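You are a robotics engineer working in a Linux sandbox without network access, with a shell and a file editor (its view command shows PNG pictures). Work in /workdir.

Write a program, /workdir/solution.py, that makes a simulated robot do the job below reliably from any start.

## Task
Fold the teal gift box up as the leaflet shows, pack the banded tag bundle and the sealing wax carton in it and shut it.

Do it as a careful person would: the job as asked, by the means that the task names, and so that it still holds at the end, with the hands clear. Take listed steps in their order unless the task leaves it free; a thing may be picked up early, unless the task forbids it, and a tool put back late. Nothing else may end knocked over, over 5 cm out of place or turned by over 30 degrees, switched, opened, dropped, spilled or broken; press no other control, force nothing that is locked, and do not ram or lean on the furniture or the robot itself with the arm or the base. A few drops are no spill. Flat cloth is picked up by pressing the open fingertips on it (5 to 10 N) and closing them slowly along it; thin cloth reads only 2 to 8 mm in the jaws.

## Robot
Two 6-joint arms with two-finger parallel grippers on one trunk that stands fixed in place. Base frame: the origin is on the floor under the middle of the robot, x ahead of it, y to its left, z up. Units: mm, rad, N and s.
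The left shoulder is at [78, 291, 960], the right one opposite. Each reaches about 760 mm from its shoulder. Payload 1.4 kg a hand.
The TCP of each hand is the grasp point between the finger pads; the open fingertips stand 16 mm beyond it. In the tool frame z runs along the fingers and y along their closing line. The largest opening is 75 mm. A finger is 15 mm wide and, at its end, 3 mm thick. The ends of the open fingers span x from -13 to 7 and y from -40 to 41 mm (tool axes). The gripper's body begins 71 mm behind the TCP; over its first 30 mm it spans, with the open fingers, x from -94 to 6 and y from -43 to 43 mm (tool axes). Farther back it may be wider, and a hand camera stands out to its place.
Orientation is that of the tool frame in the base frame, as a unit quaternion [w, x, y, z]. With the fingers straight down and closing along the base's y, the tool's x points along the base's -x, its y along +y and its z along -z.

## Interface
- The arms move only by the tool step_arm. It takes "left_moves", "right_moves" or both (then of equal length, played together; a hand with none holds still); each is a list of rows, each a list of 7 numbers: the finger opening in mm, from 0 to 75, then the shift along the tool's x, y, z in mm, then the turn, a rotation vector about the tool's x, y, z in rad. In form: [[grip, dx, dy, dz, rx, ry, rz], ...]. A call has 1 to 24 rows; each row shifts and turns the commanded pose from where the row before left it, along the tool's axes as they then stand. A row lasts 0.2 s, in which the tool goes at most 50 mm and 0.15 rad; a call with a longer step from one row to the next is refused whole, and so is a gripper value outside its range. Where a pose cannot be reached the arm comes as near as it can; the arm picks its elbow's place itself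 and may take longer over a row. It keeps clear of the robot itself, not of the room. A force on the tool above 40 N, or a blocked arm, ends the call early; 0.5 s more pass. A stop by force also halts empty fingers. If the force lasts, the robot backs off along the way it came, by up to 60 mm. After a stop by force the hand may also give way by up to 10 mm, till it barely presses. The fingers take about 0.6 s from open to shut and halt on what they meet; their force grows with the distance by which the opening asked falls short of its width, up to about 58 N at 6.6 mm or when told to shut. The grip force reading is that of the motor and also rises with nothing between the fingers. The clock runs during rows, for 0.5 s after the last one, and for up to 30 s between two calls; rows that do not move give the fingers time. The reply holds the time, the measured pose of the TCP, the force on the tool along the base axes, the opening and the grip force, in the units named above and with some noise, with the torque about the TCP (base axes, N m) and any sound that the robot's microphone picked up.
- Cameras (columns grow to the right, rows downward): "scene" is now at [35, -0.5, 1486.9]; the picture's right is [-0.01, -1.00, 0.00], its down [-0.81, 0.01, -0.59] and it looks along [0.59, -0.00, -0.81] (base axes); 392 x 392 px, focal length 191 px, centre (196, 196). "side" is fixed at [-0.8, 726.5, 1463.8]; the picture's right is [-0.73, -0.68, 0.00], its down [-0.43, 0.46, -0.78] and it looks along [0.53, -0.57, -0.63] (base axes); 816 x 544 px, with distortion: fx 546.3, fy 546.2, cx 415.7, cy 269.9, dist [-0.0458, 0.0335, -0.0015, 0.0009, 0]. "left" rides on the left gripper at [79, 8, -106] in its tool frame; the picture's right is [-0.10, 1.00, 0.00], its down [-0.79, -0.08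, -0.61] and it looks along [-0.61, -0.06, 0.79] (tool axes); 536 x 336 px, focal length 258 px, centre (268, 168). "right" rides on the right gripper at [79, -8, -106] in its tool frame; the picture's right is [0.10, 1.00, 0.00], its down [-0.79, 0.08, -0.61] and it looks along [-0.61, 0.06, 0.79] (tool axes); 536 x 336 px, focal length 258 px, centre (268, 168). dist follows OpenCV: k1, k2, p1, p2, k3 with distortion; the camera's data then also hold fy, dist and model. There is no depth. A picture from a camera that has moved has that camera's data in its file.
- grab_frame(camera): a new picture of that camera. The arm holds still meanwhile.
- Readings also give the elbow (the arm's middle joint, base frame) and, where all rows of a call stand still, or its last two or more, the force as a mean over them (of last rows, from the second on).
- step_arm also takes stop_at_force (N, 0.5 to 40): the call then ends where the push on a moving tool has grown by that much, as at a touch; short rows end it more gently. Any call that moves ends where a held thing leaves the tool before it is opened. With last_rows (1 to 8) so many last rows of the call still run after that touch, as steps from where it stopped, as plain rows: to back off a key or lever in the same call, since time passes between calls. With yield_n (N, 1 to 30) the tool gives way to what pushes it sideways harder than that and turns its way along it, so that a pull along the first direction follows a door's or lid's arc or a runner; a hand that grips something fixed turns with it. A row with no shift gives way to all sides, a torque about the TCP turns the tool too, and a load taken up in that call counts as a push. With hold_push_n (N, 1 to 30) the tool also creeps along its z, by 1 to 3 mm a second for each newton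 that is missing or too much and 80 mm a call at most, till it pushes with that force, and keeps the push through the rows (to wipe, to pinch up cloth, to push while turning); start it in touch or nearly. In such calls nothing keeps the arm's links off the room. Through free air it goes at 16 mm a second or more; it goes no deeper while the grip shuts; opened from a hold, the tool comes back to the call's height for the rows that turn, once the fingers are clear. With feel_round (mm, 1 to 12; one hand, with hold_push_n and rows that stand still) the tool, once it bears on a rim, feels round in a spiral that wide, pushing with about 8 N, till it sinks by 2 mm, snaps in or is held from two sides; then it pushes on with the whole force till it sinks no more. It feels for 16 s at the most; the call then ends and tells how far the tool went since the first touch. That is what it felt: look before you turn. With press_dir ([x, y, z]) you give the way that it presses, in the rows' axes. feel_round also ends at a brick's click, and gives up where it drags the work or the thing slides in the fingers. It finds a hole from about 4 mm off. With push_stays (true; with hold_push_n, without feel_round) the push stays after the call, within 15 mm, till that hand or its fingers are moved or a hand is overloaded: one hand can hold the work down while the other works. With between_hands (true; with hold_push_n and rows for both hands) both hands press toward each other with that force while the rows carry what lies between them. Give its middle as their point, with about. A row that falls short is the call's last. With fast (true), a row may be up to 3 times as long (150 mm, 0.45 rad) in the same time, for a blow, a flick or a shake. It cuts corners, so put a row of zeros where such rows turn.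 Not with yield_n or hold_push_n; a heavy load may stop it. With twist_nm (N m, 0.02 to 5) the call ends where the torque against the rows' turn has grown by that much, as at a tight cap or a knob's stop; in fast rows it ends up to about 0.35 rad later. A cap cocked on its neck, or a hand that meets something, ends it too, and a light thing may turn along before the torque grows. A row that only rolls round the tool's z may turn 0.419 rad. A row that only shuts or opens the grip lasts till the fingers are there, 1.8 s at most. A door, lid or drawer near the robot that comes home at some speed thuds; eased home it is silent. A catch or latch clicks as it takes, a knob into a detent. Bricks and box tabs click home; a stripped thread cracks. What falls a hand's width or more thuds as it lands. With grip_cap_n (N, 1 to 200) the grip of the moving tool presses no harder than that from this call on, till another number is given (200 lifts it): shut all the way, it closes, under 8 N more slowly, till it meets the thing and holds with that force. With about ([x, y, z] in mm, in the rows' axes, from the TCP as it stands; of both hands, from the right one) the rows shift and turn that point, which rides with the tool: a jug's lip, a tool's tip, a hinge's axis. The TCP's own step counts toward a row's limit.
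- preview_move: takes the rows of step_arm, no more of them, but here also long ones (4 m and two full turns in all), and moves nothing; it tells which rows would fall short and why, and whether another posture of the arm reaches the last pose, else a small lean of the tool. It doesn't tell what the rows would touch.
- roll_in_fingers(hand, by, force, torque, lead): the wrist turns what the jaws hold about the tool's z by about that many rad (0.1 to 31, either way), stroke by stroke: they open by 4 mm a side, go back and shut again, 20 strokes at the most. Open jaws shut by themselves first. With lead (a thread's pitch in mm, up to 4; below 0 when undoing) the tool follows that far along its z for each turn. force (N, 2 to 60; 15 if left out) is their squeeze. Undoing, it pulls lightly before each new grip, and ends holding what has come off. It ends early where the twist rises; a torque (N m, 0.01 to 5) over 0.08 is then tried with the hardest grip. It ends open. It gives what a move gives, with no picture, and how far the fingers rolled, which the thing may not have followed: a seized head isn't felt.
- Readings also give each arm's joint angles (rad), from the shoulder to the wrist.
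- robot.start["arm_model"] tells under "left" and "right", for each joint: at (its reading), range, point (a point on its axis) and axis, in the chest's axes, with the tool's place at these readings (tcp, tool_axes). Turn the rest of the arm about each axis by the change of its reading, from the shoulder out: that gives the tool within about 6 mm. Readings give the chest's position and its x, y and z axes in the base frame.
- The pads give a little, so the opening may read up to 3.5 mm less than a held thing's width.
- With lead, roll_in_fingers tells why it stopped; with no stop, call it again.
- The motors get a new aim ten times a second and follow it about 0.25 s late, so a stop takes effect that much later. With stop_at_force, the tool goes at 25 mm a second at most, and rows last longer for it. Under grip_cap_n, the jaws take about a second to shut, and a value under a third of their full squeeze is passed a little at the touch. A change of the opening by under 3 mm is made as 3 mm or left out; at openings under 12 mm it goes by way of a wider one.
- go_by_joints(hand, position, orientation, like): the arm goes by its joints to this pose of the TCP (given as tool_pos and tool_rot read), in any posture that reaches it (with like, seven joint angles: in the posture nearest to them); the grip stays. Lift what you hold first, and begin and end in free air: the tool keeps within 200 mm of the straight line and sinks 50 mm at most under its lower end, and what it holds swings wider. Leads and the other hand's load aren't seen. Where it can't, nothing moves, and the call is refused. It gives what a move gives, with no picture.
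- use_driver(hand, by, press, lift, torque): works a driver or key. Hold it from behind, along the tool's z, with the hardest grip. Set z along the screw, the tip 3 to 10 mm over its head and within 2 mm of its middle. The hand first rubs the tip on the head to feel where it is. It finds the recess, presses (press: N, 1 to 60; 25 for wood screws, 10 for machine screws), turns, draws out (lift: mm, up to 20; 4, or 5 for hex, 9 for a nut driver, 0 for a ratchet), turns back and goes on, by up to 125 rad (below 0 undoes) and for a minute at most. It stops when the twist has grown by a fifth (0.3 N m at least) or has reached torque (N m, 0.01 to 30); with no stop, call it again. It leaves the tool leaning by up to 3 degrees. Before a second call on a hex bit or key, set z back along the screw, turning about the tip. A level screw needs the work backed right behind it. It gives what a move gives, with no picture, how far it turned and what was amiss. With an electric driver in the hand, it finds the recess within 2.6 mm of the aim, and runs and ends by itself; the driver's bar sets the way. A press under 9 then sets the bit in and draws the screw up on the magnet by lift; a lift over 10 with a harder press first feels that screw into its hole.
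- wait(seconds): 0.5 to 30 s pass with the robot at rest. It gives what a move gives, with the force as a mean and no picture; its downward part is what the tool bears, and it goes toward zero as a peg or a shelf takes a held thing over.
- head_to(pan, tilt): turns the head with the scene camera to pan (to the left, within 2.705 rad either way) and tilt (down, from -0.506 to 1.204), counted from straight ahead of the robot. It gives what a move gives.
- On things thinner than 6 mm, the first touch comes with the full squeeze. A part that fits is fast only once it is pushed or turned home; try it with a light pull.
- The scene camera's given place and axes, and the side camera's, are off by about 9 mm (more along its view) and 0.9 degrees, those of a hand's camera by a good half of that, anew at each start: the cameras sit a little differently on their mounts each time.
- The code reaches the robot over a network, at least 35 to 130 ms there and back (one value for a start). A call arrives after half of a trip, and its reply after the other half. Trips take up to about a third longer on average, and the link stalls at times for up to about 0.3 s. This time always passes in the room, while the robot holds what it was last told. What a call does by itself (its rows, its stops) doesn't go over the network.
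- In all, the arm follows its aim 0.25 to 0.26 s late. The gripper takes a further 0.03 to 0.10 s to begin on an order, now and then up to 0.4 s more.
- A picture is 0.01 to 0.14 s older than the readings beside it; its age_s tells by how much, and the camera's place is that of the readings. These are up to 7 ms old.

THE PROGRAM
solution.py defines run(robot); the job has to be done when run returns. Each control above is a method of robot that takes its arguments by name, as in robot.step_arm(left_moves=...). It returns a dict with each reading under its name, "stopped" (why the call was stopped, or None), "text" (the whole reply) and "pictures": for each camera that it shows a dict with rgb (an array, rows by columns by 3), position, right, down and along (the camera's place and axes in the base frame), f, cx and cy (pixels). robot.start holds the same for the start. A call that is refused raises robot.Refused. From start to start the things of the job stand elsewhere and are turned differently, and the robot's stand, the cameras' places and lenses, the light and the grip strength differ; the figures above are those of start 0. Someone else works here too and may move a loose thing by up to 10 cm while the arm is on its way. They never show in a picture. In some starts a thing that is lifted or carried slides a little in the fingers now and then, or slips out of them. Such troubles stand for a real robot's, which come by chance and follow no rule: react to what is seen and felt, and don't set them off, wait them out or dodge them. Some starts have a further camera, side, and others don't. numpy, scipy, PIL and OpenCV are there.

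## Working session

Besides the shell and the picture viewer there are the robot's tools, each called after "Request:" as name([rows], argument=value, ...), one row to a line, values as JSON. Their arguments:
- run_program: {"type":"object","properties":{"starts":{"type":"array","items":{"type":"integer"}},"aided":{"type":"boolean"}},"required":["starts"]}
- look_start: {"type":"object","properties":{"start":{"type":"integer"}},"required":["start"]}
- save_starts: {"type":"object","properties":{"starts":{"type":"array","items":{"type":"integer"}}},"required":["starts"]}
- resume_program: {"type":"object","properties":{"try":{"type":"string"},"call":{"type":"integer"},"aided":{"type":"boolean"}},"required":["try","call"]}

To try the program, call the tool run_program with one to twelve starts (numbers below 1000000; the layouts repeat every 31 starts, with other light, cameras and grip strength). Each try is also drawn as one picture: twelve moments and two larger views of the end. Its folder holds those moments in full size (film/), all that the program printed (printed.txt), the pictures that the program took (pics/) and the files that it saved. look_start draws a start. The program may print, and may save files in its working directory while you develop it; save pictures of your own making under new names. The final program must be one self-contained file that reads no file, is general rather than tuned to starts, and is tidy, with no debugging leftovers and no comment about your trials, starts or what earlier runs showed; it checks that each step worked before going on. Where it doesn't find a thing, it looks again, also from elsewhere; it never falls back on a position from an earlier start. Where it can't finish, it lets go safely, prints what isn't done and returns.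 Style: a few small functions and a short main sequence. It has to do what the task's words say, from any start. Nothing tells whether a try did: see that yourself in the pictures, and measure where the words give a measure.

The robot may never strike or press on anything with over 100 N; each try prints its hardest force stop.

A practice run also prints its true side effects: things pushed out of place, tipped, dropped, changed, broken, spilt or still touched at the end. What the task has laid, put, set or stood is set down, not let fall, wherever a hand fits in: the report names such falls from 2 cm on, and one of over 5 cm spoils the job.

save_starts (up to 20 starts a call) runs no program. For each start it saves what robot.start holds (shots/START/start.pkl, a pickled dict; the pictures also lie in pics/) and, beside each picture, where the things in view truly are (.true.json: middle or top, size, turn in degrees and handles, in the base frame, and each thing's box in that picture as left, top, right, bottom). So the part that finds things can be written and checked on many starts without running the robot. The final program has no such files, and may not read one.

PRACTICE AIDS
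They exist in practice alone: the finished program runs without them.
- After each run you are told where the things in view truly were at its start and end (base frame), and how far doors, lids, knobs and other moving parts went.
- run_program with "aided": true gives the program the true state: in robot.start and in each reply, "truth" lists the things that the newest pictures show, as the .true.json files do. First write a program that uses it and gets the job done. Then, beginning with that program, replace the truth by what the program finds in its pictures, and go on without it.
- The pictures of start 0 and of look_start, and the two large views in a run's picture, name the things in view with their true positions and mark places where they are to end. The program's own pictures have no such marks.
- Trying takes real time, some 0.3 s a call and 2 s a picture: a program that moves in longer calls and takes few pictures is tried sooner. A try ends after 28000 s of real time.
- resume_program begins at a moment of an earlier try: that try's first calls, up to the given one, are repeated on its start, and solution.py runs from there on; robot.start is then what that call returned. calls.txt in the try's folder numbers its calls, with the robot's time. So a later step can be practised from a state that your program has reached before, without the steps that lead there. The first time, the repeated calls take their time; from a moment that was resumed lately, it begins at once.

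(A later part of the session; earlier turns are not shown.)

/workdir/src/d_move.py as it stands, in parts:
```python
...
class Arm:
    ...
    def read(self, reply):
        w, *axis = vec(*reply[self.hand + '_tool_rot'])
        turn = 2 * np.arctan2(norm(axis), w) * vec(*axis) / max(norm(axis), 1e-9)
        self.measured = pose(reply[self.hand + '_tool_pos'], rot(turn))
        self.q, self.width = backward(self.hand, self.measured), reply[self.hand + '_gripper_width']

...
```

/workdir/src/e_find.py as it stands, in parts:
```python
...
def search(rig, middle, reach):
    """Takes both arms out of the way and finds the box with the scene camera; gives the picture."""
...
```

```bash
cd /workdir; ls runs | grep 052 | tr '\n' ' '; for d in runs/052_start*/; do echo; echo -n "$(basename $d): "; python3 - "$d" <<'E'
import sys,re
L=open(sys.argv[1]+'log.txt').read().split('\n')
on=False;out=[]
for l in L:
    if l.startswith('== fold top'): on=True
    elif l.startswith('== ') and on: break
    if on:
        m=re.findall(r'\b(top|inner)=(-?\d+)',l)
        st=re.search(r' l (\S+) e\[',l)
        tag=''
        if st and st.group(1).startswith('fold'): tag='L' if st.group(1)=='fold+free' else 'O'
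        if tag or m: out.append((tag+':' if tag else '')+','.join(a[0]+b for a,b in m))
print(' '.join(out))
E
done; sed -n '/== fold top/,/== fold front/p' runs/052_start7/log.txt | head -70
```

```text
052_start1 052_start10 052_start11 052_start14 052_start21 052_start23 052_start25 052_start27 052_start3 052_start6 052_start7 052_start8 
052_start1: L:i2,t12 L:t22 i4 L:t38 i9,t54 L:i5,t57 O:t88

052_start10: L:t6,i8 L:t8,i17 L:t6,i28 t10,i42 L:i46 O:i102 i72 O:i84

052_start11: L:t5 L:t14 L:t20,i2 L:t28 t32,i5 L:t47,i7 O:t102,i9 t71,i7 O:t84

052_start14: L:i15,t5 L:i38 i71,t16 L:i38,t38 O:i46,t48

052_start21: L:t14 L:t21 L:t26 i9,t46 L:i3,t53 O:t98 i1,t70

052_start23: L: L:i16,t5 L:i40 i59,t11 L:i40,t32 O:i56,t47 i51,t44

052_start25: L:t6,i6 L:t8,i18 L:i40 t6,i50 L:t10 O:i85

052_start27: L:t8 L:t16,i2 L:t23 i4 L:i28 O:t29,i32 O:t53,i37

052_start3: L:t6 L:t15 i2 L:t24 t36,i8 L:t46 O:t80

052_start6: L: L:t4,i14 L:t6,i32 i44 L:i46 t3,i43 O:t6,i68 O:i86

052_start7: L:t13 L:t19 i3 L:t27 t38,i8 L:t86,i21 t42,i9 O:t71 O:t82

052_start8: L:i12,t5 L:i27 i42,t12 L:i47 O:i85
== fold top
  > fold_move l al-15 pi0 fl1 le0 s0.12 c0.01 pair0.12
164 308s look l 61/64 d[-1 3 -2] E[-14 2 1]  | 
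165 311s   l above+land e[-5 2 -7] g74/0 o0.51  
166 313s   l grip e[-4 1 -8] g69/11   
168 319s   l fold+free e[2 3 1] g75/0   top=13 box[426 137 -5]
169 319s look l 55/58 d[5 -10 -0] E[-19 1 0] W top:8/13 inner:7/1 | 
  > fold_move l al0 pi0 fl1 le0 s0.13 c0.00 pair0.13
170 323s   l above+land e[-1 2 -8] g75/0 o0.20  
171 325s   l grip e[-1 1 -8] g70/16   
173 331s   l fold+free e[2 3 0] g75/0   top=19 far=77 ffe=63 box[427 151 -5]
174 331s look l 50/53 d[1 -13 0] E[-19 -0 0] W top:15/19 inner:8/1 ffe:70/63 | 
  > fold_move l al0 pi0 fl1 le0 s0.13 c0.00 pair0.13
175 335s   l above+land e[-2 2 -8] g74/0 o0.38  
176 336s   l grip e[-2 3 -8] g71/8   inner=3
178 342s   l fold+free e[1 3 1] g75/0   top=27 box[427 164 -6]
179 342s look l 50/56 d[2 -13 -0] E[-19 -0 1] W inner:9/2 ffe:70/63 | 
  > fold_move l al0 pi0 fl1 le0 s0.14 c0.00 pair0.14
180 346s   l above+land e[-2 2 -7] g75/0 o0.37  
181 349s   l grip e[-1 -0 -8] g38/9   top=38 inner=8
   !182 stopped: stopped in row 10 (left hand): the held thing left the tool; the commanded pose 
182 352s   l fold+free e[-3 0 -82] g17/1   front=4 top=86 inner=21
184 354s look l 60/63 d[-3 -9 -0] E[-17 -1 0] W top:48/42 | front=-0 top=42 inner=9 box[428 173 -5]
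  > fold_move l al0 pi0 fl1 le0 s0.14 c0.00 pair0.14
188 357s look l 68/72 d[-3 -1 -1] E[-16 0 0] W top:50/42 inner:2/9 | 
189 360s   l above+land e[1 -2 -6] g75/0   
191 369s   l fold+more+free e[1 -1 -1] g75/0   top=71 far=75 ffe=68
192 369s look l 62/75 d[1 -5 -0] E[-16 4 0] W top:44/71 inner:35/9 | 
  > fold_move l al0 pi0 fl1 le0 s0.04 c0.10 pair0.04
193 373s   l above+land e[1 -2 -5] g75/0   
195 382s   l fold+more+free e[1 -0 -2] g75/0   top=82
196 382s look l 74/89 d[0 -0 0] E[-16 3 0] W top:64/82 inner:28/10 | 
196 382s MARK fold 
== lock_front
== fold front
```

```bash
cd /workdir; for s in 14 23 27; do echo "#### $s"; sed -n '/== raise_front/,$p' runs/052_start$s/log.txt | grep -v '^  >' | cut -c1-170 | head -42; done; ls /tmp/es_*
```

```text
#### 14
== raise_front
253 504s look r 131/149 d[-1 -4 1] E[-10 8 1] W inner:12/40 top:72/48 | 
255 509s   l above+down e[-0 1 1] g40/0   
256 511s   l grip e[-5 5 -6] g2/34   front=11 far=88 box[471 94 7]
257 512s   l hold e[-11 6 -12] g2/34   
258 512s look r 66/126 d[3 3 0]  W inner:12/40 top:73/48 front:17/11 far:77/88 | 
261 522s   r above+near+low+swing e[-14 -22 -22] g75/3  h[-4 2 0] inner=46 front=14 box[462 102 6]
262 524s   r out e[-3 -3 -3] g74/0   front=12
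   SURPRISE {'front': np.float64(15.038520174788133), 'top': np.float64(40.60619918524892), 'inner': np.float64(54.29428083332138)}
264 526s look r 105/118 d[8 -4 0] E[-8 4 1] W nfe:79/74 inner:54/46 top:41/48 | far=81 box[465 98 8]
264 526s MARK raise_front 
== fold front
264 526s MARK fold 
265 538s SHIFT [457 102 9] -> [487 102 9] 
268 540s look l 91/111 d[2 -0 0] E[-10 4 1] W inner:53/46 top:40/48 | 
269 542s   l above+down e[1 0 -0] g40/0   
270 545s   l grip e[1 2 -3] g2/34   near=84
271 546s   l hold e[1 2 -2] g2/34   
274 550s look l 90/106 d[2 -1 -0] E[-9 6 1] W inner:53/46 top:39/48 | near=81 box[494 98 8]
== raise_front
279 558s look r 124/138 d[3 -1 0] E[-11 6 1] W inner:53/46 top:40/48 | 
281 562s   l above+down e[-2 2 -0] g40/0   
282 564s   l grip e[1 5 2] g2/51   near=89
283 565s   l hold e[-2 4 -3] g2/34   front=10
284 565s look r 131/148 d[1 1 0] E[-11 6 1] W near:80/89 inner:52/46 top:39/48 front:14/10 | 
287 574s   r above+near+low+swing e[2 -25 -18] g75/3  h[1 -2 0] near=87 nfe=75 front=20 box[497 103 10]
288 575s   r out e[-1 -3 -5] g74/0   near=89 front=12
   SURPRISE {'front': np.float64(16.67253294187511), 'top': np.float64(33.13709592589694), 'inner': np.float64(59.67130250639276)}
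290 578s look r 133/153 d[-8 -4 -0] E[-10 5 1] W nfe:80/74 inner:60/46 top:33/48 | near=81 nfe=74
290 578s MARK raise_front 
== fold front
290 578s MARK fold 
== raise_front
293 590s look r 122/145 d[0 -2 0] E[-10 7 1] W nfe:80/74 inner:60/46 top:34/48 | 
296 594s   l above+down e[3 -3 3] g40/0   
297 596s   l grip e[-1 -2 -3] g2/48   front=9 far=89
298 597s   l hold e[-4 0 -8] g2/34   box[493 101 9]
299 597s look r 79/125 d[4 3 0] E[-10 4 1] W nfe:81/74 inner:59/46 top:33/48 front:16/9 far:83/89 | 
302 606s   r above+near+low+swing e[-15 -19 -23] g75/3  h[-3 2 1] front=14 ffe=72 box[486 109 7]
303 608s   r out e[-1 -1 -4] g74/0   front=12
   SURPRISE {'front': np.float64(15.70619882157581), 'top': np.float64(49.48974407441716), 'inner': np.float64(41.12420024268955)}
305 610s look r 127/156 d[8 -4 -0] E[-8 6 0] W nfe:79/74 | far=81 ffe=71 box[486 103 9]
#### 23
== raise_front
315 620s look r 99/126 d[5 1 -0] E[-6 -7 -1] W inner:73/43 top:12/44 front:22/18 | 
317 624s   l above+down e[1 -0 1] g40/0   
318 626s   l grip e[4 -0 -0] g2/49   front=9 near=89
319 628s   l hold e[2 2 -3] g2/34   
320 628s look r 74/123 d[-1 5 -0] E[-7 -13 -1] W inner:73/43 top:12/44 front:21/9 near:81/89 | 
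323 637s   r above+near+low+swing e[5 -26 -20] g75/0  h[-1 -4 0] front=15 box[527 99 16]
324 638s   r out e[2 -3 -4] g75/0   front=11
   SURPRISE {'front': np.float64(15.259415459637324), 'top': np.float64(34.26012376639278), 'inner': np.float64(51.72965330239444)}
326 641s look r 118/132 d[-13 -8 -0] E[-5 -7 -1] W nfe:79/72 inner:52/43 top:34/44 | front=12 near=82
326 641s MARK raise_front 
== fold front
326 641s MARK fold 
== raise_front
328 649s look r 111/122 d[3 -1 -0] E[-8 -6 -1] W nfe:79/72 inner:51/43 top:34/44 | 
330 654s   l above+down e[1 -2 6] g40/0   fbe=84
331 656s   l grip e[-3 -5 3] g2/48   fbe=78 front=9 far=89
332 657s   l hold e[-4 0 -2] g2/33   
333 657s look r 90/105 d[6 2 0] E[-10 -9 -2] W fbe:90/78 nfe:79/72 inner:48/43 top:33/44 front:14/9 far:82/89 | 
336 666s   r above+near+low+swing e[-5 -28 -22] g75/0  h[-3 2 -0] front=13 box[521 102 16]
337 668s   r out e[0 -7 -6] g75/0   front=9
   SURPRISE {'front': np.float64(14.901188163480683), 'top': np.float64(45.42988385960244), 'inner': np.float64(40.39964505983114)}
339 670s look r 113/132 d[-3 -3 -0] E[-7 -9 -1] W fbe:89/77 nfe:79/72 near:77/82 | front=12 far=82
339 670s MARK raise_front 
== fold front
339 670s MARK fold 
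== raise_front
341 679s look r 111/121 d[2 -1 -0] E[-9 -9 -1] W fbe:88/77 nfe:79/72 near:77/82 | 
343 684s   l above+down e[-4 -0 -0] g40/0   
344 686s   l grip e[-0 1 -0] g2/50   front=9 near=89
345 688s   l hold e[-1 3 -3] g2/33   
346 688s look r 106/132 d[4 2 -0] E[-9 -10 -1] W fbe:88/77 nfe:79/71 front:14/9 near:77/89 | 
349 696s   r above+near+low+swing e[4 -22 -17] g75/0  h[-2 -2 1] nfe=74 inner=51 front=24 near=86 box[520 105 19]
350 698s   r out e[-1 -4 -5] g75/0   front=16 near=87
   SURPRISE {'front': np.float64(19.31166989552637), 'top': np.float64(30.730863134292058), 'inner': np.float64(62.34758123677578)}
352 700s look r 97/114 d[-8 -2 0] E[-6 -11 -1] W fbe:87/77 nfe:79/72 inner:62/51 top:31/44 front:20/15 far:77/82 | nfe=72 near=82
352 700s MARK raise_front 
== fold front
352 700s MARK fold 
353 712s SHIFT [513 93 17] -> [513 53 17] 
356 714s look l 78/101 d[-3 -1 1] E[-4 -9 -1] W fbe:85/77 nfe:78/72 inner:62/51 top:31/44 front:19/15 | 
357 715s   l above+down e[-1 3 -1] g40/0   
#### 27
== raise_front
257 524s look r 138/166 d[5 -1 -1] E[-5 -12 -2] W top:42/53 inner:44/34 | 
259 529s   l above+down e[0 -0 1] g40/0   
260 531s   l grip e[2 -0 -0] g2/48   near=89 front=10
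261 532s   l hold e[0 2 -2] g2/30   
262 532s look r 101/168 d[0 1 0] E[-4 -12 -2] W near:82/89 top:42/52 inner:44/34 front:19/10 | 
265 542s   r above+near+low+swing e[12 -28 -17] g75/1  h[3 -0 0] near=87 inner=36 front=18 box[461 119 4]
266 543s   r out e[3 -4 1] g75/0   near=89 front=11
   SURPRISE {'front': np.float64(16.028952377468507), 'top': np.float64(40.07948807909367), 'inner': np.float64(51.678895662650625)}
268 546s look r 140/161 d[-5 -3 -1] E[-5 -13 -2] W nfe:77/71 top:37/53 inner:54/36 | near=82 front=13
268 546s MARK raise_front 
== fold front
268 546s MARK fold 
== raise_front
270 556s look r 133/155 d[-1 -1 -0] E[-5 -12 -2] W nfe:76/71 top:38/53 inner:54/36 | 
273 560s   l above+down e[1 2 0] g40/0   
274 562s   l grip e[-2 1 -4] g2/27   fbe=83 far=89 box[455 117 2]
275 564s   l hold e[-4 3 -7] g2/30   
276 564s look r 99/138 d[4 -0 -0] E[-3 -12 -1] W fbe:89/83 top:38/52 inner:55/36 far:79/90 | 
279 574s   r above+near+low+swing e[-0 -10 -6] g75/0  h[-2 -1 0] nfe=74 near=77 front=46 ffe=88 far=92 carton[555 -164 764 92]
280 575s   r out e[3 -3 1] g75/0   nfe=71 front=22 ffe=84 far=90
   SURPRISE {'front': np.float64(22.442279150048083), 'top': np.float64(63.517508176006075), 'inner': np.float64(24.505490016089944)}
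282 577s look r 133/146 d[2 -3 0] E[-2 -11 -2] W fbe:88/82 nfe:79/71 top:64/53 inner:24/37 | ffe=79 far=81
282 577s MARK raise_front 
== fold front
282 577s MARK fold 
== raise_front
284 585s look r 119/129 d[2 0 0] E[-4 -12 -2] W fbe:88/82 nfe:79/71 top:64/53 inner:24/37 | 
286 589s   l above+down e[-1 1 -1] g40/0   
287 590s   l grip e[1 1 0] g2/45   near=89 front=10
288 592s   l hold e[0 3 -1] g2/30   
289 592s look r 96/134 d[1 3 0] E[-3 -13 -2] W fbe:87/82 nfe:79/70 near:77/89 top:63/52 inner:24/37 front:22/10 | 
292 602s   r above+near+low+swing e[13 -30 -18] g75/0  h[2 -2 0] front=15 box[459 123 4] carton[556 -153 764 91]
293 603s   r out e[2 -4 -0] g75/0   front=11
   SURPRISE {'front': np.float64(17.914737637102547), 'top': np.float64(64.59473526884003), 'inner': np.float64(22.509869189244295)}
295 605s look r 146/163 d[-8 -5 0] E[-3 -11 -1] W nfe:79/71 top:65/52 inner:23/37 | near=82 front=17 box[458 120 2]
295 605s MARK raise_front 
== fold front
295 605s MARK fold 
== raise_front
298 617s look r 131/150 d[0 -2 0] E[-3 -9 -1] W nfe:79/71 top:65/52 inner:23/37 | 
301 621s   l above+down e[0 1 0] g40/0   
/tmp/es_a.log
/tmp/es_a.pkl
/tmp/es_a0.pkl
/tmp/es_b.log
/tmp/es_b.pkl
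/tmp/es_b0.pkl
/tmp/es_c.pkl
/tmp/es_d.pkl
/tmp/es_e.pkl
```

```bash
cd /workdir; echo "#### 051"; sed -n '/== raise_front/,/MARK lock_front/p' runs/051_start9/log.txt | cut -c1-170 | head -70; echo "#### 6"; sed -n '/== roll_over/,$p' runs/052_start6/log.txt | cut -c1-170 | head -34
```

```text
#### 051
#### 6
== roll_over
  > front_move r al-12 pi-20 fl0 s0.07 c0.05 pair-0.03
  > pinch_move l si-1 al40 pi30 fl1 ti0 s0.07 c0.06 pair0.00
337 676s look r 90/98 d[2 0 -0] E[-10 3 1] W near:77/70 nfe:79/73 inner:76/80 | 
339 682s   l above+down e[-1 -1 -0] g40/0   
340 684s   l grip e[3 -2 1] g2/46   near=90 front=33 nfe=85
341 685s   l hold e[0 1 -1] g2/33   
342 685s look r 92/112 d[-1 3 -0] E[-10 1 1] W near:77/90 nfe:79/85 inner:76/80 | 
343 687s   r above+near e[-4 -2 0] g75/0   
344 689s   r 0 e[-2 -1 3] g75/2  h[1 -2 0] front=73 far=79 nfe=89 ffe=85
346 691s   r 1 e[-1 5 8] g45/2  h[1 -2 0] front=87 inner=92 ffe=89
347 693s   r 2 e[-2 18 9] g42/2  h[1 -2 -0] inner=95
349 695s   r 3 e[-3 21 12] g34/4  h[1 -2 -0] front=90 far=83 top=14 inner=114 ffe=91
350 697s   r 4 e[-1 28 24] g21/27  h[1 -2 -0] far=85 top=27 inner=120
352 700s   r 5 e[-2 24 21] g9/48  h[1 -2 -0] far=88 top=57 inner=122
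   SURPRISE {'front': np.float64(51.61695754316328), 'top': np.float64(42.55830417187259), 'inner': np.float64(66.02977706409183)}
355 704s look r 81/98 d[-7 -1 -0] E[-5 2 0] W near:90/80 nfe:90/79 top:43/25 inner:66/84 ffe:90/80 | near=80 front=51 far=82 nfe=79 top=25 inner=84 ffe=80
355 704s MARK roll_over 
== fold front
355 704s MARK fold 
== roll_over
  > front_move r al0 pi-30 fl0 s0.05 c0.06 pair-0.01
  > pinch_move l si1 al40 pi-30 fl0 ti0 s0.07 c0.06 pair0.00
359 719s look r 59/70 d[-0 -2 -0] E[-5 3 1] W near:90/80 nfe:90/79 top:43/25 inner:66/84 ffe:90/80 | 
361 724s   l above+down e[-1 -4 1] g40/0   
362 725s   l grip e[-3 -3 -2] g2/34   far=89 ffe=87
363 727s   l hold e[-5 -0 -6] g2/34   
364 727s look r 39/52 d[2 -0 0] E[-6 2 0] W near:90/80 far:84/89 nfe:90/79 top:42/25 inner:65/84 | 
365 729s   r above+near e[-3 -1 0] g75/0   
366 731s   r 0 e[-2 3 5] g75/2  h[-1 -3 0] front=86 nfe=102 top=22 inner=75 ffe=89
368 733s   r 1 e[-6 8 6] g46/0  h[-1 -3 0] front=90 nfe=92
369 735s   r 2 e[-7 17 6] g41/3  h[-1 -3 0] front=88 nfe=89 inner=89
   !370 stopped: stopped in row 6 (right hand): the held thing left the tool; the commanded pose 
371 738s   r 3 e[-6 21 16] g33/2  h[2 -3 4] near=83 top=25 inner=100
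```

```bash
cd /workdir; for d in runs/052_start*/; do echo "## $(basename $d)"; grep -E ' r (above\+near\+low\+swing|0|1) e' $d/log.txt | cut -c1-150 | awk '/front=(3|4|5|6|7|8|9)[0-9]/' | head -14; done; ls runs/051_start9 | head -5; grep -n -E 'raise|roll| r [0-9]|swing' runs/051_start9/log.txt | head -40
```

```text
## 052_start1
232 479s   r above+near+low+swing e[-3 -6 -9] g75/1  h[-2 -2 0] near=76 inner=6 front=46 nfe=74 ffe=87 far=90
## 052_start10
249 533s   r above+near+low+swing e[6 -5 -8] g75/0  h[2 0 -0] near=92 nfe=88 front=52 far=71 ffe=74 box[382 121 -23]
## 052_start11
302 598s   r above+near+low+swing e[-15 1 -12] g75/1  h[-2 -1 -0] near=76 nfe=72 front=43 far=92 ffe=88 box[449 211 22]
331 665s   r above+near+low+swing e[-12 1 -13] g75/2  h[-1 -1 -0] near=76 nfe=72 front=43 far=92 ffe=88
## 052_start14
316 635s   r above+near+low+swing e[2 -6 -7] g75/2  h[2 -1 -0] nfe=86 front=46 far=75 ffe=73 box[491 110 11]
## 052_start21
## 052_start23
## 052_start25
305 597s   r above+near+low+swing e[1 -4 -8] g75/0  h[1 -2 -0] nfe=87 front=49 ffe=72 far=72 box[482 80 15]
332 658s   r above+near+low+swing e[-2 -3 -9] g75/0  h[0 -2 -0] nfe=87 front=49 ffe=74 far=74
## 052_start27
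279 574s   r above+near+low+swing e[-0 -10 -6] g75/0  h[-2 -1 0] nfe=74 near=77 front=46 ffe=88 far=92 carton[555 -164 764 92]
307 633s   r above+near+low+swing e[-5 -8 -7] g75/0  h[-3 -1 -0] nfe=74 near=77 front=46 ffe=88 far=92 box[449 126 0]
347 717s   r above+near+low+swing e[2 6 23] g75/0  h[-2 -0 -0] nfe=100 near=75 top=46 inner=34 front=84 ffe=89 carton[539 -92 763 91]
361 745s   r 0 e[-1 0 4] g75/0  h[-1 -3 0] nfe=89 front=76 ffe=86 far=78
363 747s   r 1 e[0 3 8] g55/28  h[-0 -3 0] top=39 inner=64 front=69 far=81
392 800s   r 0 e[-0 1 4] g75/1  h[-2 -2 -0] nfe=86 near=75 front=77 ffe=89
394 802s   r 1 e[-3 8 11] g57/27  h[-2 -2 -0] near=77 top=6 inner=87 front=81 far=90
412 836s   r 0 e[-1 1 6] g75/1  h[1 -3 1] nfe=89 front=83 ffe=88 far=78
414 838s   r 1 e[2 6 10] g46/3  h[2 -3 1] top=18 inner=76 front=90 ffe=93
## 052_start3
241 500s   r above+near+low+swing e[-1 -6 -3] g75/0  h[-1 -1 0] near=76 far=92 front=50 nfe=76 ffe=89
267 554s   r above+near+low+swing e[-5 -5 -11] g75/0  h[0 -3 0] front=46 nfe=87 bundle[551 -129 764 143]
280 580s   r above+near+low+swing e[-6 -1 -9] g75/0  h[0 -2 -0] near=78 far=92 front=43 nfe=74 ffe=88 bundle[548 -124 764 144]
308 633s   r above+near+low+swing e[-2 -8 -6] g75/0  h[-2 -1 -0] near=77 far=92 front=47 nfe=75 ffe=88 bundle[508 -62 763 150]
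335 688s   r above+near+low+swing e[10 7 25] g75/0  h[-2 -1 -0] front=30 nfe=105 top=113 ffe=94 bundle[501 -34 758 -150]
348 714s   r above+near+low+swing e[9 8 24] g75/0  h[-2 -3 0] front=32 nfe=93 top=112 ffe=104
## 052_start6
331 661s   r above+near+low+swing e[-4 -0 3] g75/2  h[-1 -2 0] near=70 front=76 nfe=90 inner=80 ffe=89 bundle[438 -54 762 140]
344 689s   r 0 e[-2 -1 3] g75/2  h[1 -2 0] front=73 far=79 nfe=89 ffe=85
346 691s   r 1 e[-1 5 8] g45/2  h[1 -2 0] front=87 inner=92 ffe=89
366 731s   r 0 e[-2 3 5] g75/2  h[-1 -3 0] front=86 nfe=102 top=22 inner=75 ffe=89
368 733s   r 1 e[-6 8 6] g46/0  h[-1 -3 0] front=90 nfe=92
388 775s   r 0 e[1 3 5] g75/2  h[1 -2 0] near=91 front=90 nfe=90 top=24 inner=77 ffe=92
390 776s   r 1 e[2 4 5] g46/1  h[3 -2 0] front=88 inner=78 ffe=89
413 826s   r 0 e[3 2 6] g75/0  h[-1 -2 0] front=89 inner=72
449 902s   r 0 e[2 3 3] g75/0  h[1 -2 -0] front=90 nfe=90 inner=76 ffe=103
451 904s   r 1 e[5 5 3] g46/1  h[2 -2 -0] front=88 top=26 ffe=89 box[400 135 -29]
485 973s   r 0 e[3 3 6] g75/0  h[-1 -2 0] front=88 nfe=105 inner=72 ffe=90
## 052_start7
## 052_start8
calls.txt
d096_r_squeeze.jpg
d110_l_squeeze.jpg
d123_r_squeeze.jpg
d137_l_squeeze.jpg
4:6 9s look r 108/122 d[1 -1 -4]   | 
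6:9 12s look r 92/103 d[-0 -3 -0]   | 
8:13 16s look r 83/103 d[2 -1 0] E[-5 1 0]  | 
74:90 177s look r 137/155 d[0 3 -0]   | 
76:93 183s look r 123/136 d[-1 0 0] E[-5 -0 -0]  | 
78:99 194s look r 147/163 d[-1 -2 -1] E[-6 1 -0]  | ffe=70 far=76
89:117 226s look r 124/143 d[4 3 2] E[-6 2 -0]  | 
91:120 232s look r 96/115 d[-0 1 0] E[-6 2 -0]  | 
93:126 242s look r 152/170 d[0 -1 -0] E[-6 3 -0]  | nfe=72 near=78
150:== roll_over
151:  > roll_move r al-12 pi-10 fl0 s0.09 c0.03 pair0.07
160:205 399s look r 77/94 d[7 3 2] E[-6 2 -0] W front:37/32 | 
164:210 407s look r 78/96 d[1 4 -0] E[-7 -1 -1] W nfe:71/84 front:35/28 near:74/89 | 
167:216 418s   r roll e[-4 14 30] g10/29  h[0 -2 0] nfe=98 inner=35 top=57 front=91 ffe=125 far=84
169:221 428s look r 83/102 d[-5 -7 -0] E[-3 6 -0] W inner:49/44 top:45/52 near:76/82 | nfe=80 inner=44 top=52 front=50 near=82 ffe=80 far=81
170:221 428s MARK roll_over 
171:== roll_over
172:  > roll_move r al-12 pi-10 fl0 s0.10 c0.03 pair0.06
181:232 443s look r 79/99 d[2 -4 -0] E[-5 7 0] W inner:48/43 top:46/52 | 
185:237 451s look r 78/97 d[-0 1 0] E[-6 7 0] W nfe:79/87 inner:48/43 top:46/52 near:82/90 | 
188:243 462s   r roll e[-7 4 -7] g17/33  h[1 -2 1] inner=99 top=71 front=89
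190:248 468s look r 74/77 d[-8 2 -0] E[-2 5 -0] W inner:95/102 top:85/77 | inner=102
191:248 468s MARK roll_over 
287:351 694s locate bundle r 0.23 [316 -288 -4] true[328 -292 764 -4] 
292:362 708s locate bundle r 0.23 [315 -296 -2] true[328 -298 764 -4] bundle[328 -298 764 -4] carton[340 -197 764 -11] board[334 -247 753 -7]
297:373 721s locate bundle r 0.24 [315 -306 -2] true[327 -308 764 -2] bundle[327 -308 764 -2] carton[339 -203 764 -11] board[333 -254 753 -7]
302:380 728s look r 60/92 d[-1 -4 0] E[-9 3 -1] W inner:95/90 | bundle[334 -44 838 -5]
304:384 738s look r 70/93 d[-2 0 -0] E[-7 3 -0] W inner:95/90 | 
305:385 738s locate bundle r 0.27 [321 -37 -4] true[335 -41 761 -5] 
308:390 746s locate carton r 0.35 [333 -200 -10] true[339 -203 764 -11] 
312:397 753s look r 77/121 d[2 -1 -0] E[-8 4 -0] W inner:95/90 top:95/89 | carton[339 25 837 -5]
314:401 760s look r 87/121 d[-1 -1 -0] E[-7 4 -0] W inner:95/90 top:97/89 | 
315:402 760s locate carton r 0.31 [330 30 -4] true[339 26 761 -5] 
329:405 770s look r 94/122 d[-1 2 1] E[-6 3 -0] W top:96/89 ffe:77/90 | 
333:411 779s look r 112/158 d[6 -2 1] E[-13 5 0] W top:96/89 ffe:83/90 far:85/89 | box[390 -8 -4] bundle[393 -39 761 -4] carton[396 28 761 -4]
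343:423 806s   l swing+free e[-0 3 1] g40/0   flap=61 lid=27
351:437 834s   l above+near+swing+enter+hold e[6 40 -16] g0/42  h[-1 -15 -15] lid=90 back=18 fbe=109 nbe=114 box[388 -26 -6] bundle[390 -58 761 -6] carton[395 8 761 -6]
353:441 838s look r 15/108 BAD d[0 0 0] E[0 62 2] W lid:57/80 inner:99/90 back:88/10 | lid=80 back=10 fbe=86 nbe=90 box[382 -64 -5] bundle[385 -96 761 -5] carton[389 -28 761 -5]
356:446 847s look r 2/108 BAD d[0 0 0] E[1 65 0] W lid:73/80 nw:78/92 inner:99/90 back:91/10 ffe:82/90 | 
364:458 873s look r 33/130 BAD d[0 0 0] E[2 79 1] W flap:90/61 lid:78/64 inner:99/90 back:85/8 ffe:82/90 | lid=64 back=8
```

```bash
cd /workdir; cp -r src old/src_057; cat dev/ed.py; cat src/b_box.py; sed -n 1,200p src/e_find.py | sed -n '1,45p'
```

```text
def edit(p,*pairs):
    p='/workdir/src/'+p; s=open(p).read()
    for a,b in pairs:
        if isinstance(a,tuple):
            i=s.index(a[0]); j=s.index(a[1],i) if a[1] else len(s); s=s[:i]+b+s[j:]
        else:
            assert s.count(a)==1,(a,s.count(a)); s=s.replace(a,b)
    open(p,'w').write(s)


# ---------------------------------------------------------------- the blank

HALF = 1.4          # half the card's thickness
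SET = .55           # the share of a fold that a crease keeps


def mirrored(outline):
    return [(-u, v) for u, v in outline][::-1]


def make_panels():
    """For each panel: its parent, a point of its crease, the crease's direction and its outline, all lying flat."""
    def both(half):
        return half + mirrored(half)
    panels = {'base': (None, None, None, both([(94, -86.6), (94, 86.6)])),
              'front': ('base', (0, -86.6), (-1, 0), both([(95, -137.6), (95, -86.6)])),
              'top': ('front', (0, -137.6), (-1, 0), both([(91.5, -144.3), (91.5, -137.6)])),
              'inner': ('top', (0, -144.3), (-1, 0), both([(88, -192), (91, -144.3)])),
              'back': ('base', (0, 86.6), (1, 0), both([(94, 86.6), (94, 137.6)])),
              'lid': ('back', (0, 137.6), (1, 0), both([(89.6, 137.6), (89.6, 300.6)])),
              'flap': ('lid', (0, 300.6), (1, 0), both([(85, 300.6), (73, 343)]))}
    ear = [(98, 83.3), (143.3, 83.3), (143.3, 121), (133.5, 141.3), (98, 141.3)]
    wing = [(89.6, 144), (101, 148), (113, 159), (124, 175), (132.5, 192), (132.5, 277), (89.6, 294)]
    for side, s, put in (('far', 1, list), ('near', -1, mirrored)):
        panels[side] = ('base', (94 * s, 0), (0, -s), put([(94, -83.3), (145.2, -83.3), (145.2, 83.3), (94, 83.3)]))
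        panels[side + ' front ear'] = (side, (0, -83.3), (-1, 0), put([(u, -v) for u, v in ear][::-1]))
        panels[side + ' back ear'] = (side, (0, 83.3), (1, 0), put(ear))
        panels[side + ' wing'] = ('lid', (89.6 * s, 0), (0, -s), put(wing))
        panels[side + ' tab'] = ('inner', (0, -192), (-1, 0), put([(35, -195), (66, -195), (67.5, -192), (33.5, -192)]))
    return panels


PANELS = make_panels()
CREASES = [name for name in PANELS if name != 'base' and 'tab' not in name]


def panel_frames(angles):
    """For each panel the pose that takes its flat outline (at z = 0) to its place in the box's frame."""
    frames = {'base': pose((0, 0, HALF))}
    for name, (parent, point, axis, _) in PANELS.items():
        if parent:
            R, p = rot(np.radians(angles.get(name, 0)) * vec(*axis, 0)), vec(*point, 0)
            frames[name] = frames[parent] @ pose(p - R @ p, R)
    return frames


def lineage(name):
    return [] if name == 'base' else [name] + lineage(PANELS[name][0])


def raised(points, z=0.):
    return np.c_[np.asarray(points, float)[:, :2], np.full(len(points), z)]


def edge_lines(outline):
    corners = np.array(outline, float)
    runs = np.roll(corners, -1, 0) - corners
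    normals = np.c_[runs[:, 1], -runs[:, 0]] / norm(runs, axis=1)[:, None]
    return normals.T, (corners * normals).sum(1)


EDGES = {name: edge_lines(panel[3]) for name, panel in PANELS.items()}


def rim_samples(outline, step=5):
    """Points (u, v) along an outline, each with the outline's direction there and whether the card is cut there."""
    corners, samples = np.array(outline, float), []
    for a, b in zip(corners, np.roll(corners, -1, 0)):
        n, run = int(round(norm(b - a) / step)), (b - a) / norm(b - a)
        for point in a + (b - a) * (np.arange(n)[:, None] + .5) / n:
            beside = point + (run[1], -run[0])
            samples.append((*point, *run, not any((beside @ normals < levels).all() for normals, levels in EDGES.values())))
    return np.array(samples)


RIMS = {name: rim_samples(panel[3]) for name, panel in PANELS.items()}


def panel_gap(balls, frames, name):
    """The distance between some balls and a panel, in the box's frame."""
    local, (normals, levels) = (balls[..., :3] - frames[name][:3, 3]) @ frames[name][:3, :3], EDGES[name]
    beside = np.maximum((local[..., :2] @ normals - levels).max(-1), 0)
    return (np.hypot(beside, np.maximum(abs(local[..., 2]) - HALF, 0)) - balls[..., 3]).min(-1)


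def box_gap(balls, frames, skip=()):
    return np.min([panel_gap(balls, frames, name) for name in ('base', *CREASES) if name not in skip], 0)


# ---------------------------------------------------------------- finding things

def seen_at(rig, picture, image, points, outside=np.nan):
    """The values of an image at the pixels that show these points of the base frame."""
    pixels = project(picture, apply(inv(rig.belief.camera(picture)), points))
    return map_coordinates(image, [pixels[..., 1], pixels[..., 0]], order=1, cval=outside)


def best_place(rig, picture, image, inner, outers, *ranges):
    """The (x, y, yaw) at which an image is higher at the inner points than at any group of outer ones, with that contrast."""
    shifts, best = raised(list(product(*ranges[:2])), TABLE), (-np.inf, None)
    for yaw in ranges[2]:
        inside, *outside = (seen_at(rig, picture, image, shifts[:, None] + apply(flat_pose(0, 0, yaw, 0), points), 0).mean(1)
                            for points in (inner, *outers))
        scores = inside - (np.mean(outside, 0) + np.max(outside, 0)) / 2
        if scores.max() > best[0]:
            best = (scores.max(), vec(*shifts[scores.argmax(), :2], yaw))
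    return best


def around(middle, reach, steps):
    return [m + np.arange(-(r // step), r // step + 1) * step for m, r, step in zip(middle, reach, steps)]


def find_box(rig, picture, middle, reach):
    """Searches a scene picture for the box, folded as it is believed to be."""
    frames = panel_frames(rig.belief.angles())
    inner = np.vstack([apply(frames[name], raised(.85 * rim[::8, :2] + .15 * rim[:, :2].mean(0))) for name, rim in RIMS.items()])
    T = inv(rig.belief.camera(picture)) @ flat_pose(*middle)
    ring = raised([(u, v) for u in range(-190, 191, 18) for v in range(-240, 391, 18)])
    met = [np.isfinite(first_hit({name: T @ F for name, F in frames.items()}, apply(T, ring + (*step, 0))).min(0))
           for step in ((0, 0), (28, 0), (-28, 0), (0, 28), (0, -28))]
    teal = np.where(np.isnan(picture['teal']), .4, picture['teal'] > .14)
    contrast, place = best_place(rig, picture, teal, inner, [ring[~met[0] & np.any(met[1:], 0)]], *around(middle, reach, (14, 14, 6)))
    if contrast > .35:
        rig.belief.assume(Belief.PLACE, place, (14, 14, 4))
    return contrast > .35 and rig.look('scene', picture)


def search(rig, middle, reach):
    """Takes both arms out of the way and finds the box with the scene camera; gives the picture."""
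    rig.park(*HANDS)
    for pan, tilt in ((None, None), (.3, 1.), (-.1, .85)):
```

```bash
cd /workdir; sed -n '/^GUESSES/,$p' src/c_see.py | sed -n '1,260p'
```

```text
GUESSES = {('front', 'top', 'inner'): [(90, 85, 95)] + [(front, roll / 2, roll / 2) for front, roll in product(range(0, 57, 7), range(56, 111, 9))],
           ('back', 'lid', 'flap'): [(88, 90, 90)] + list(product(range(9, 91, 9), range(0, 73, 6), [58])),
           **{(name,): [(angle,) for angle in range(24, 97, 6)] for name in CREASES if name.startswith(('near', 'far'))}}


class Fit:
    """Fits the box to one picture. z holds a nudge of its pose in the camera's frame, then the changes of the angles."""

    def __init__(self, picture, T, angles, spread):
        self.picture, self.T, self.angles, self.spread, self.prior = picture, T, angles, spread, inv(spread)

    def state(self, z):
        return nudge(z[:6]) @ self.T, dict(zip(CREASES, self.angles + z[6:]))

    def agreement(self, z, wanted=PANELS, reach=3):
        """How many rim points are met, and how many should be in view."""
        X, directions, _ = visible_rim(self.picture, *self.state(z), wanted)
        pixels, normals, _ = rim_in_picture(self.picture, X, directions)
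        return np.nansum(np.exp(-(teal_ends(self.picture, pixels, normals, reach) / (.6 * reach)) ** 2)) if len(X) else 0, len(X)

    def score(self, z, wanted=PANELS):
        met, seen = self.agreement(z, wanted)
        return met - .4 * seen - .5 * z @ self.prior @ z

    def cover(self, z):
        """By how much (cm2) the teal outweighs all else where the box should be seen."""
        (T, angles), teal = self.state(z), self.picture['teal']
        shape = np.zeros(teal.shape, np.uint8)
        for name, F in panel_frames(angles).items():
            X = apply(T @ F, raised(RIMS[name]))
            if (X[:, 2] > 30).any():
                cv2.fillConvexPoly(shape, cv2.convexHull(np.round(project(self.picture, X[X[:, 2] > 30])).astype(np.int32)), 1)
        return np.nansum(np.sign(teal[shape > 0] - .14)) * (norm(self.T[:3, 3]) / self.picture['f'] / 10) ** 2

    def refine(self, z, reaches):
        """Draws the rim to the nearest ends of teal within a shrinking reach; gives z and its information matrix."""
        information = self.prior
        for reach in reaches:
            T, angles = self.state(z)
            X, directions, panels = visible_rim(self.picture, T, angles)
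            if len(X) < 10:
                break
            pixels, normals, G = rim_in_picture(self.picture, X, directions)
            J, frames = np.c_[G, np.cross(X - z[:3], G), CARRIES[panels]], panel_frames(angles)
            for i, name in enumerate(CREASES):
                M, (_, point, axis, _) = T @ frames[name], PANELS[name]
                J[:, 6 + i] *= np.radians((X - apply(M, (*point, 0))) @ np.cross(np.eye(3), M[:3, :2] @ axis).T * G).sum(1)
            offsets = teal_ends(self.picture, pixels, normals, reach)
            ok = np.isfinite(offsets)
            step, information = robust_step(J[ok], offsets[ok], self.prior, self.prior @ z, max(reach / 4, .7))
            z = z + step
            z[6:] = np.maximum(z[6:], -self.angles - 6)
        return z, information

    def scan(self, z):
        """Tries each doubtful crease at all its likely angles."""
        for i, name in enumerate(CREASES):
            spread, unit = np.sqrt(self.spread[6 + i, 6 + i]), np.arange(len(z)) == 6 + i
            if spread > 2.5:
                carried = [other for other in PANELS if name in lineage(other)]
                trials = np.r_[z[6 + i], np.linspace(-2.8, 2.8, min(int(3 * spread), 45)) * spread]
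                z = max((np.where(unit, max(turn, -self.angles[i]), z) for turn in trials), key=lambda t: self.score(t, carried))
        return z

    def surprises(self, z, fixed):
        """The folded creases that are plainly not where z has them, with the angles that suit the picture best."""
        found = {}
        for names, guesses in GUESSES.items():
            numbers, carried = [CREASES.index(name) for name in names], [other for other in PANELS if names[0] in lineage(other)]
            now, units = (self.angles + z[6:])[numbers], np.eye(len(z))[6:][numbers]
            if now[:2 + ('top' in names)].sum() < (45 if 'top' in names else 10) or names[0] in fixed:
                continue
            met, seen = self.agreement(z, carried)
            if len(names) == 1 and met >= .5 * seen - 2:
                continue
            trials = sorted((z + (guess - now) @ units for guess in guesses), key=self.cover)[::-1]
            if len(names) > 1 and met >= .7 * seen - 2 and self.cover(trials[0]) < self.cover(z) + 8:
                continue
            reach, best = 4 if self.picture['name'] == 'scene' else 12, (5 + self.worth(z), z)
            if len(names) == 1:
                trials.sort(key=lambda trial: vec(-1, .5) @ self.agreement(trial, carried, reach))
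            for trial in trials[:2 * len(names)]:
                afresh = trial @ units.T @ units
                other = Fit(self.picture, self.T, self.angles + afresh[6:], self.spread + 7 ** 2 * units.T @ units)
                fitted = other.refine(trial - afresh, (reach, reach * 2 // 3 + 1, 4, 3))[0]
                met, seen = other.agreement(fitted, carried)
                if other.worth(fitted) > best[0] and met > .5 * seen - 2:
                    best = (other.worth(fitted), fitted + afresh)
            if best[1] is not z:
                found.update(zip(names, (self.angles + best[1][6:])[numbers]))
                z = best[1]
        return found

    def worth(self, z):
        return self.score(z) + self.cover(z)

    def solve(self):
        """The best z of up to a few beginnings, with its information matrix."""
        X = visible_rim(self.picture, *self.state(np.zeros(len(self.spread))))[0]
        X = X if len(X) else self.T[None, :3, 3]
        moves = np.array([np.c_[np.eye(3), np.cross(np.eye(3), p).T] * self.picture['f'] / max(p[2], 60) for p in X[::10]])[:, :2]
        reach = np.clip(2.5 * np.sqrt((moves @ self.spread[:6, :6] * moves).sum(2).max(1)).mean(), 8, 50)
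        reaches, root, chance, found = [int(r) for r in np.geomspace(reach, 4, 6)], np.linalg.cholesky(self.spread), np.random.default_rng(0), []
        for attempt in range(5):
            z = self.refine(root @ chance.normal(size=len(root)) * (attempt > 0), reaches)[0]
            found.append(self.refine(self.scan(z), (6, 4, 3, 3)))
            met, seen = self.agreement(found[-1][0])
            if met > .72 * seen:
                break
        return max(found, key=lambda fit: self.score(fit[0]))


class Belief:
    """A Kalman filter over the errors of both arms and of the scene camera, the box's place and its creases' angles."""
    ARM = {LEFT: 0, RIGHT: 27}
    SCENE, PLACE, ANGLE = 54, 60, 63
    LOCAL = [1.2] * 3 + [.005] * 3

    def __init__(self, mounts):
        arm = [.035] * 6 + [.003, .003, .008] + [2] * 3 + [.015] * 3 + [3] * 3 + [.008] * 3 + self.LOCAL
        spread = vec(*arm, *arm, 7, 7, 12, .015, .015, .015, 100, 100, 30, *[.3] * len(CREASES))
        self.x, self.P, self.mounts, self.fixed = np.zeros(len(spread)), np.diag(spread ** 2), mounts, ()

    def errors(self, hand, x=None):
        """An arm's joint offsets, sag, tool error (with what is peculiar to this posture) and base error."""
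        e = (self.x if x is None else x)[self.ARM[hand]:]
        sag = np.eye(3, 6, 1) * e[6:9, None]
        return e[:6], sag, nudge(e[9:15] + e[21:27]), pose(SHOULDER[hand]) @ nudge(e[15:21]) @ pose(-SHOULDER[hand])

    def tool(self, hand, q, x=None):
        """Where the tool truly is at these joint readings."""
        offsets, sag, tool, base = self.errors(hand, x)
        return base @ forward(hand, q + offsets + weight_torques(hand, q) @ sag) @ tool

    def joints(self, hand, T):
        """The joint readings at which the tool truly has that pose."""
        offsets, sag, tool, base = self.errors(hand)
        q = backward(hand, inv(base) @ T @ inv(tool)) - offsets
        return q - weight_torques(hand, q) @ sag

    def camera(self, picture, x=None):
        x = self.x if x is None else x
        if picture['name'] == 'scene':
            return camera_pose(picture) @ nudge(x[self.SCENE:self.PLACE])
        return self.tool(picture['name'], picture['joints'], x) @ self.mounts[picture['name']]

    @property
    def place(self):
        return self.x[self.PLACE:self.ANGLE]

    def box(self, x=None):
        return flat_pose(*(self.x if x is None else x)[self.PLACE:self.ANGLE])

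    def angles(self):
        return dict(zip(CREASES, self.x[self.ANGLE:]))

    def doubt(self, name):
        return np.sqrt(self.P.diagonal()[self.ANGLE + CREASES.index(name)])

    def assume(self, first, values, spreads):
        for i, (value, spread) in enumerate(zip(values, spreads), first):
            self.P[i, :] = self.P[:, i] = 0
            self.x[i], self.P[i, i] = value, spread ** 2

    def expect(self, name, angle, spread):
        self.assume(self.ANGLE + CREASES.index(name), [angle], [spread])

    def new_posture(self, hand):
        self.assume(self.ARM[hand] + 21, np.zeros(6), self.LOCAL)

    def loosen(self, names, spread):
        for name in names:
            self.expect(name, self.angles()[name], np.hypot(self.doubt(name), spread))

    def unsettle(self, shift, turn):
        """The box may have moved by about so much, and its creases may have crept."""
        loose, creep = np.arange(self.PLACE, len(self.x)), [.02 * abs(a) * (name not in self.fixed) + .1 for name, a in self.angles().items()]
        self.P[loose, loose] += vec(shift, shift, turn, *creep) ** 2

    def learn(self, measure, value, spread):
        """Takes in that measure(x) is about `value`."""
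        now = measure(self.x)
        H = np.array([(measure(self.x + 1e-4 * unit) - now) / 1e-4 for unit in np.eye(len(self.x))])
        gain = self.P @ H / (H @ self.P @ H + spread ** 2)
        self.x, self.P = self.x + gain * (value - now), self.P - np.outer(gain, H @ self.P)

    def see(self, picture, wary=True):
        """Takes in a picture if the box in it is about as believed, and tells whether it was."""
        T = inv(self.camera(picture)) @ self.box()

        def change(x):
            D = inv(self.camera(picture, x)) @ self.box(x) @ inv(T)
            return np.r_[D[:3, 3], rotvec(D[:3, :3] * 1.) if abs(D[:3, :3] - np.eye(3)).max() > 1e-3 else (D[2, 1], D[0, 2], D[1, 0]), (x - self.x)[self.ANGLE:]]

        A = np.array([change(self.x + 1e-4 * unit) / 1e-4 for unit in np.eye(len(self.x))]).T
        spread = A @ self.P @ A.T + np.diag(vec(.3, .3, .4, .0012, .0012, .002, *[.01] * len(CREASES)) ** 2)
        fit = Fit(picture, T, self.x[self.ANGLE:], spread)
        z, information = fit.solve()
        met, seen = fit.agreement(z)
        surprises = fit.surprises(z, self.fixed) if wary and met > .3 * seen else {}
        for name, angle in surprises.items():
            self.expect(name, angle, 4)
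        if surprises:
            return self.see(picture, False)
        if met < max(12, .5 * seen):
            return False
        gain = self.P @ A.T @ fit.prior
        x = self.x + gain @ z
        self.x, self.P = x + gain @ (A @ (x - self.x) - change(x)), self.P - gain @ (spread - inv(information)) @ gain.T
        return True
```

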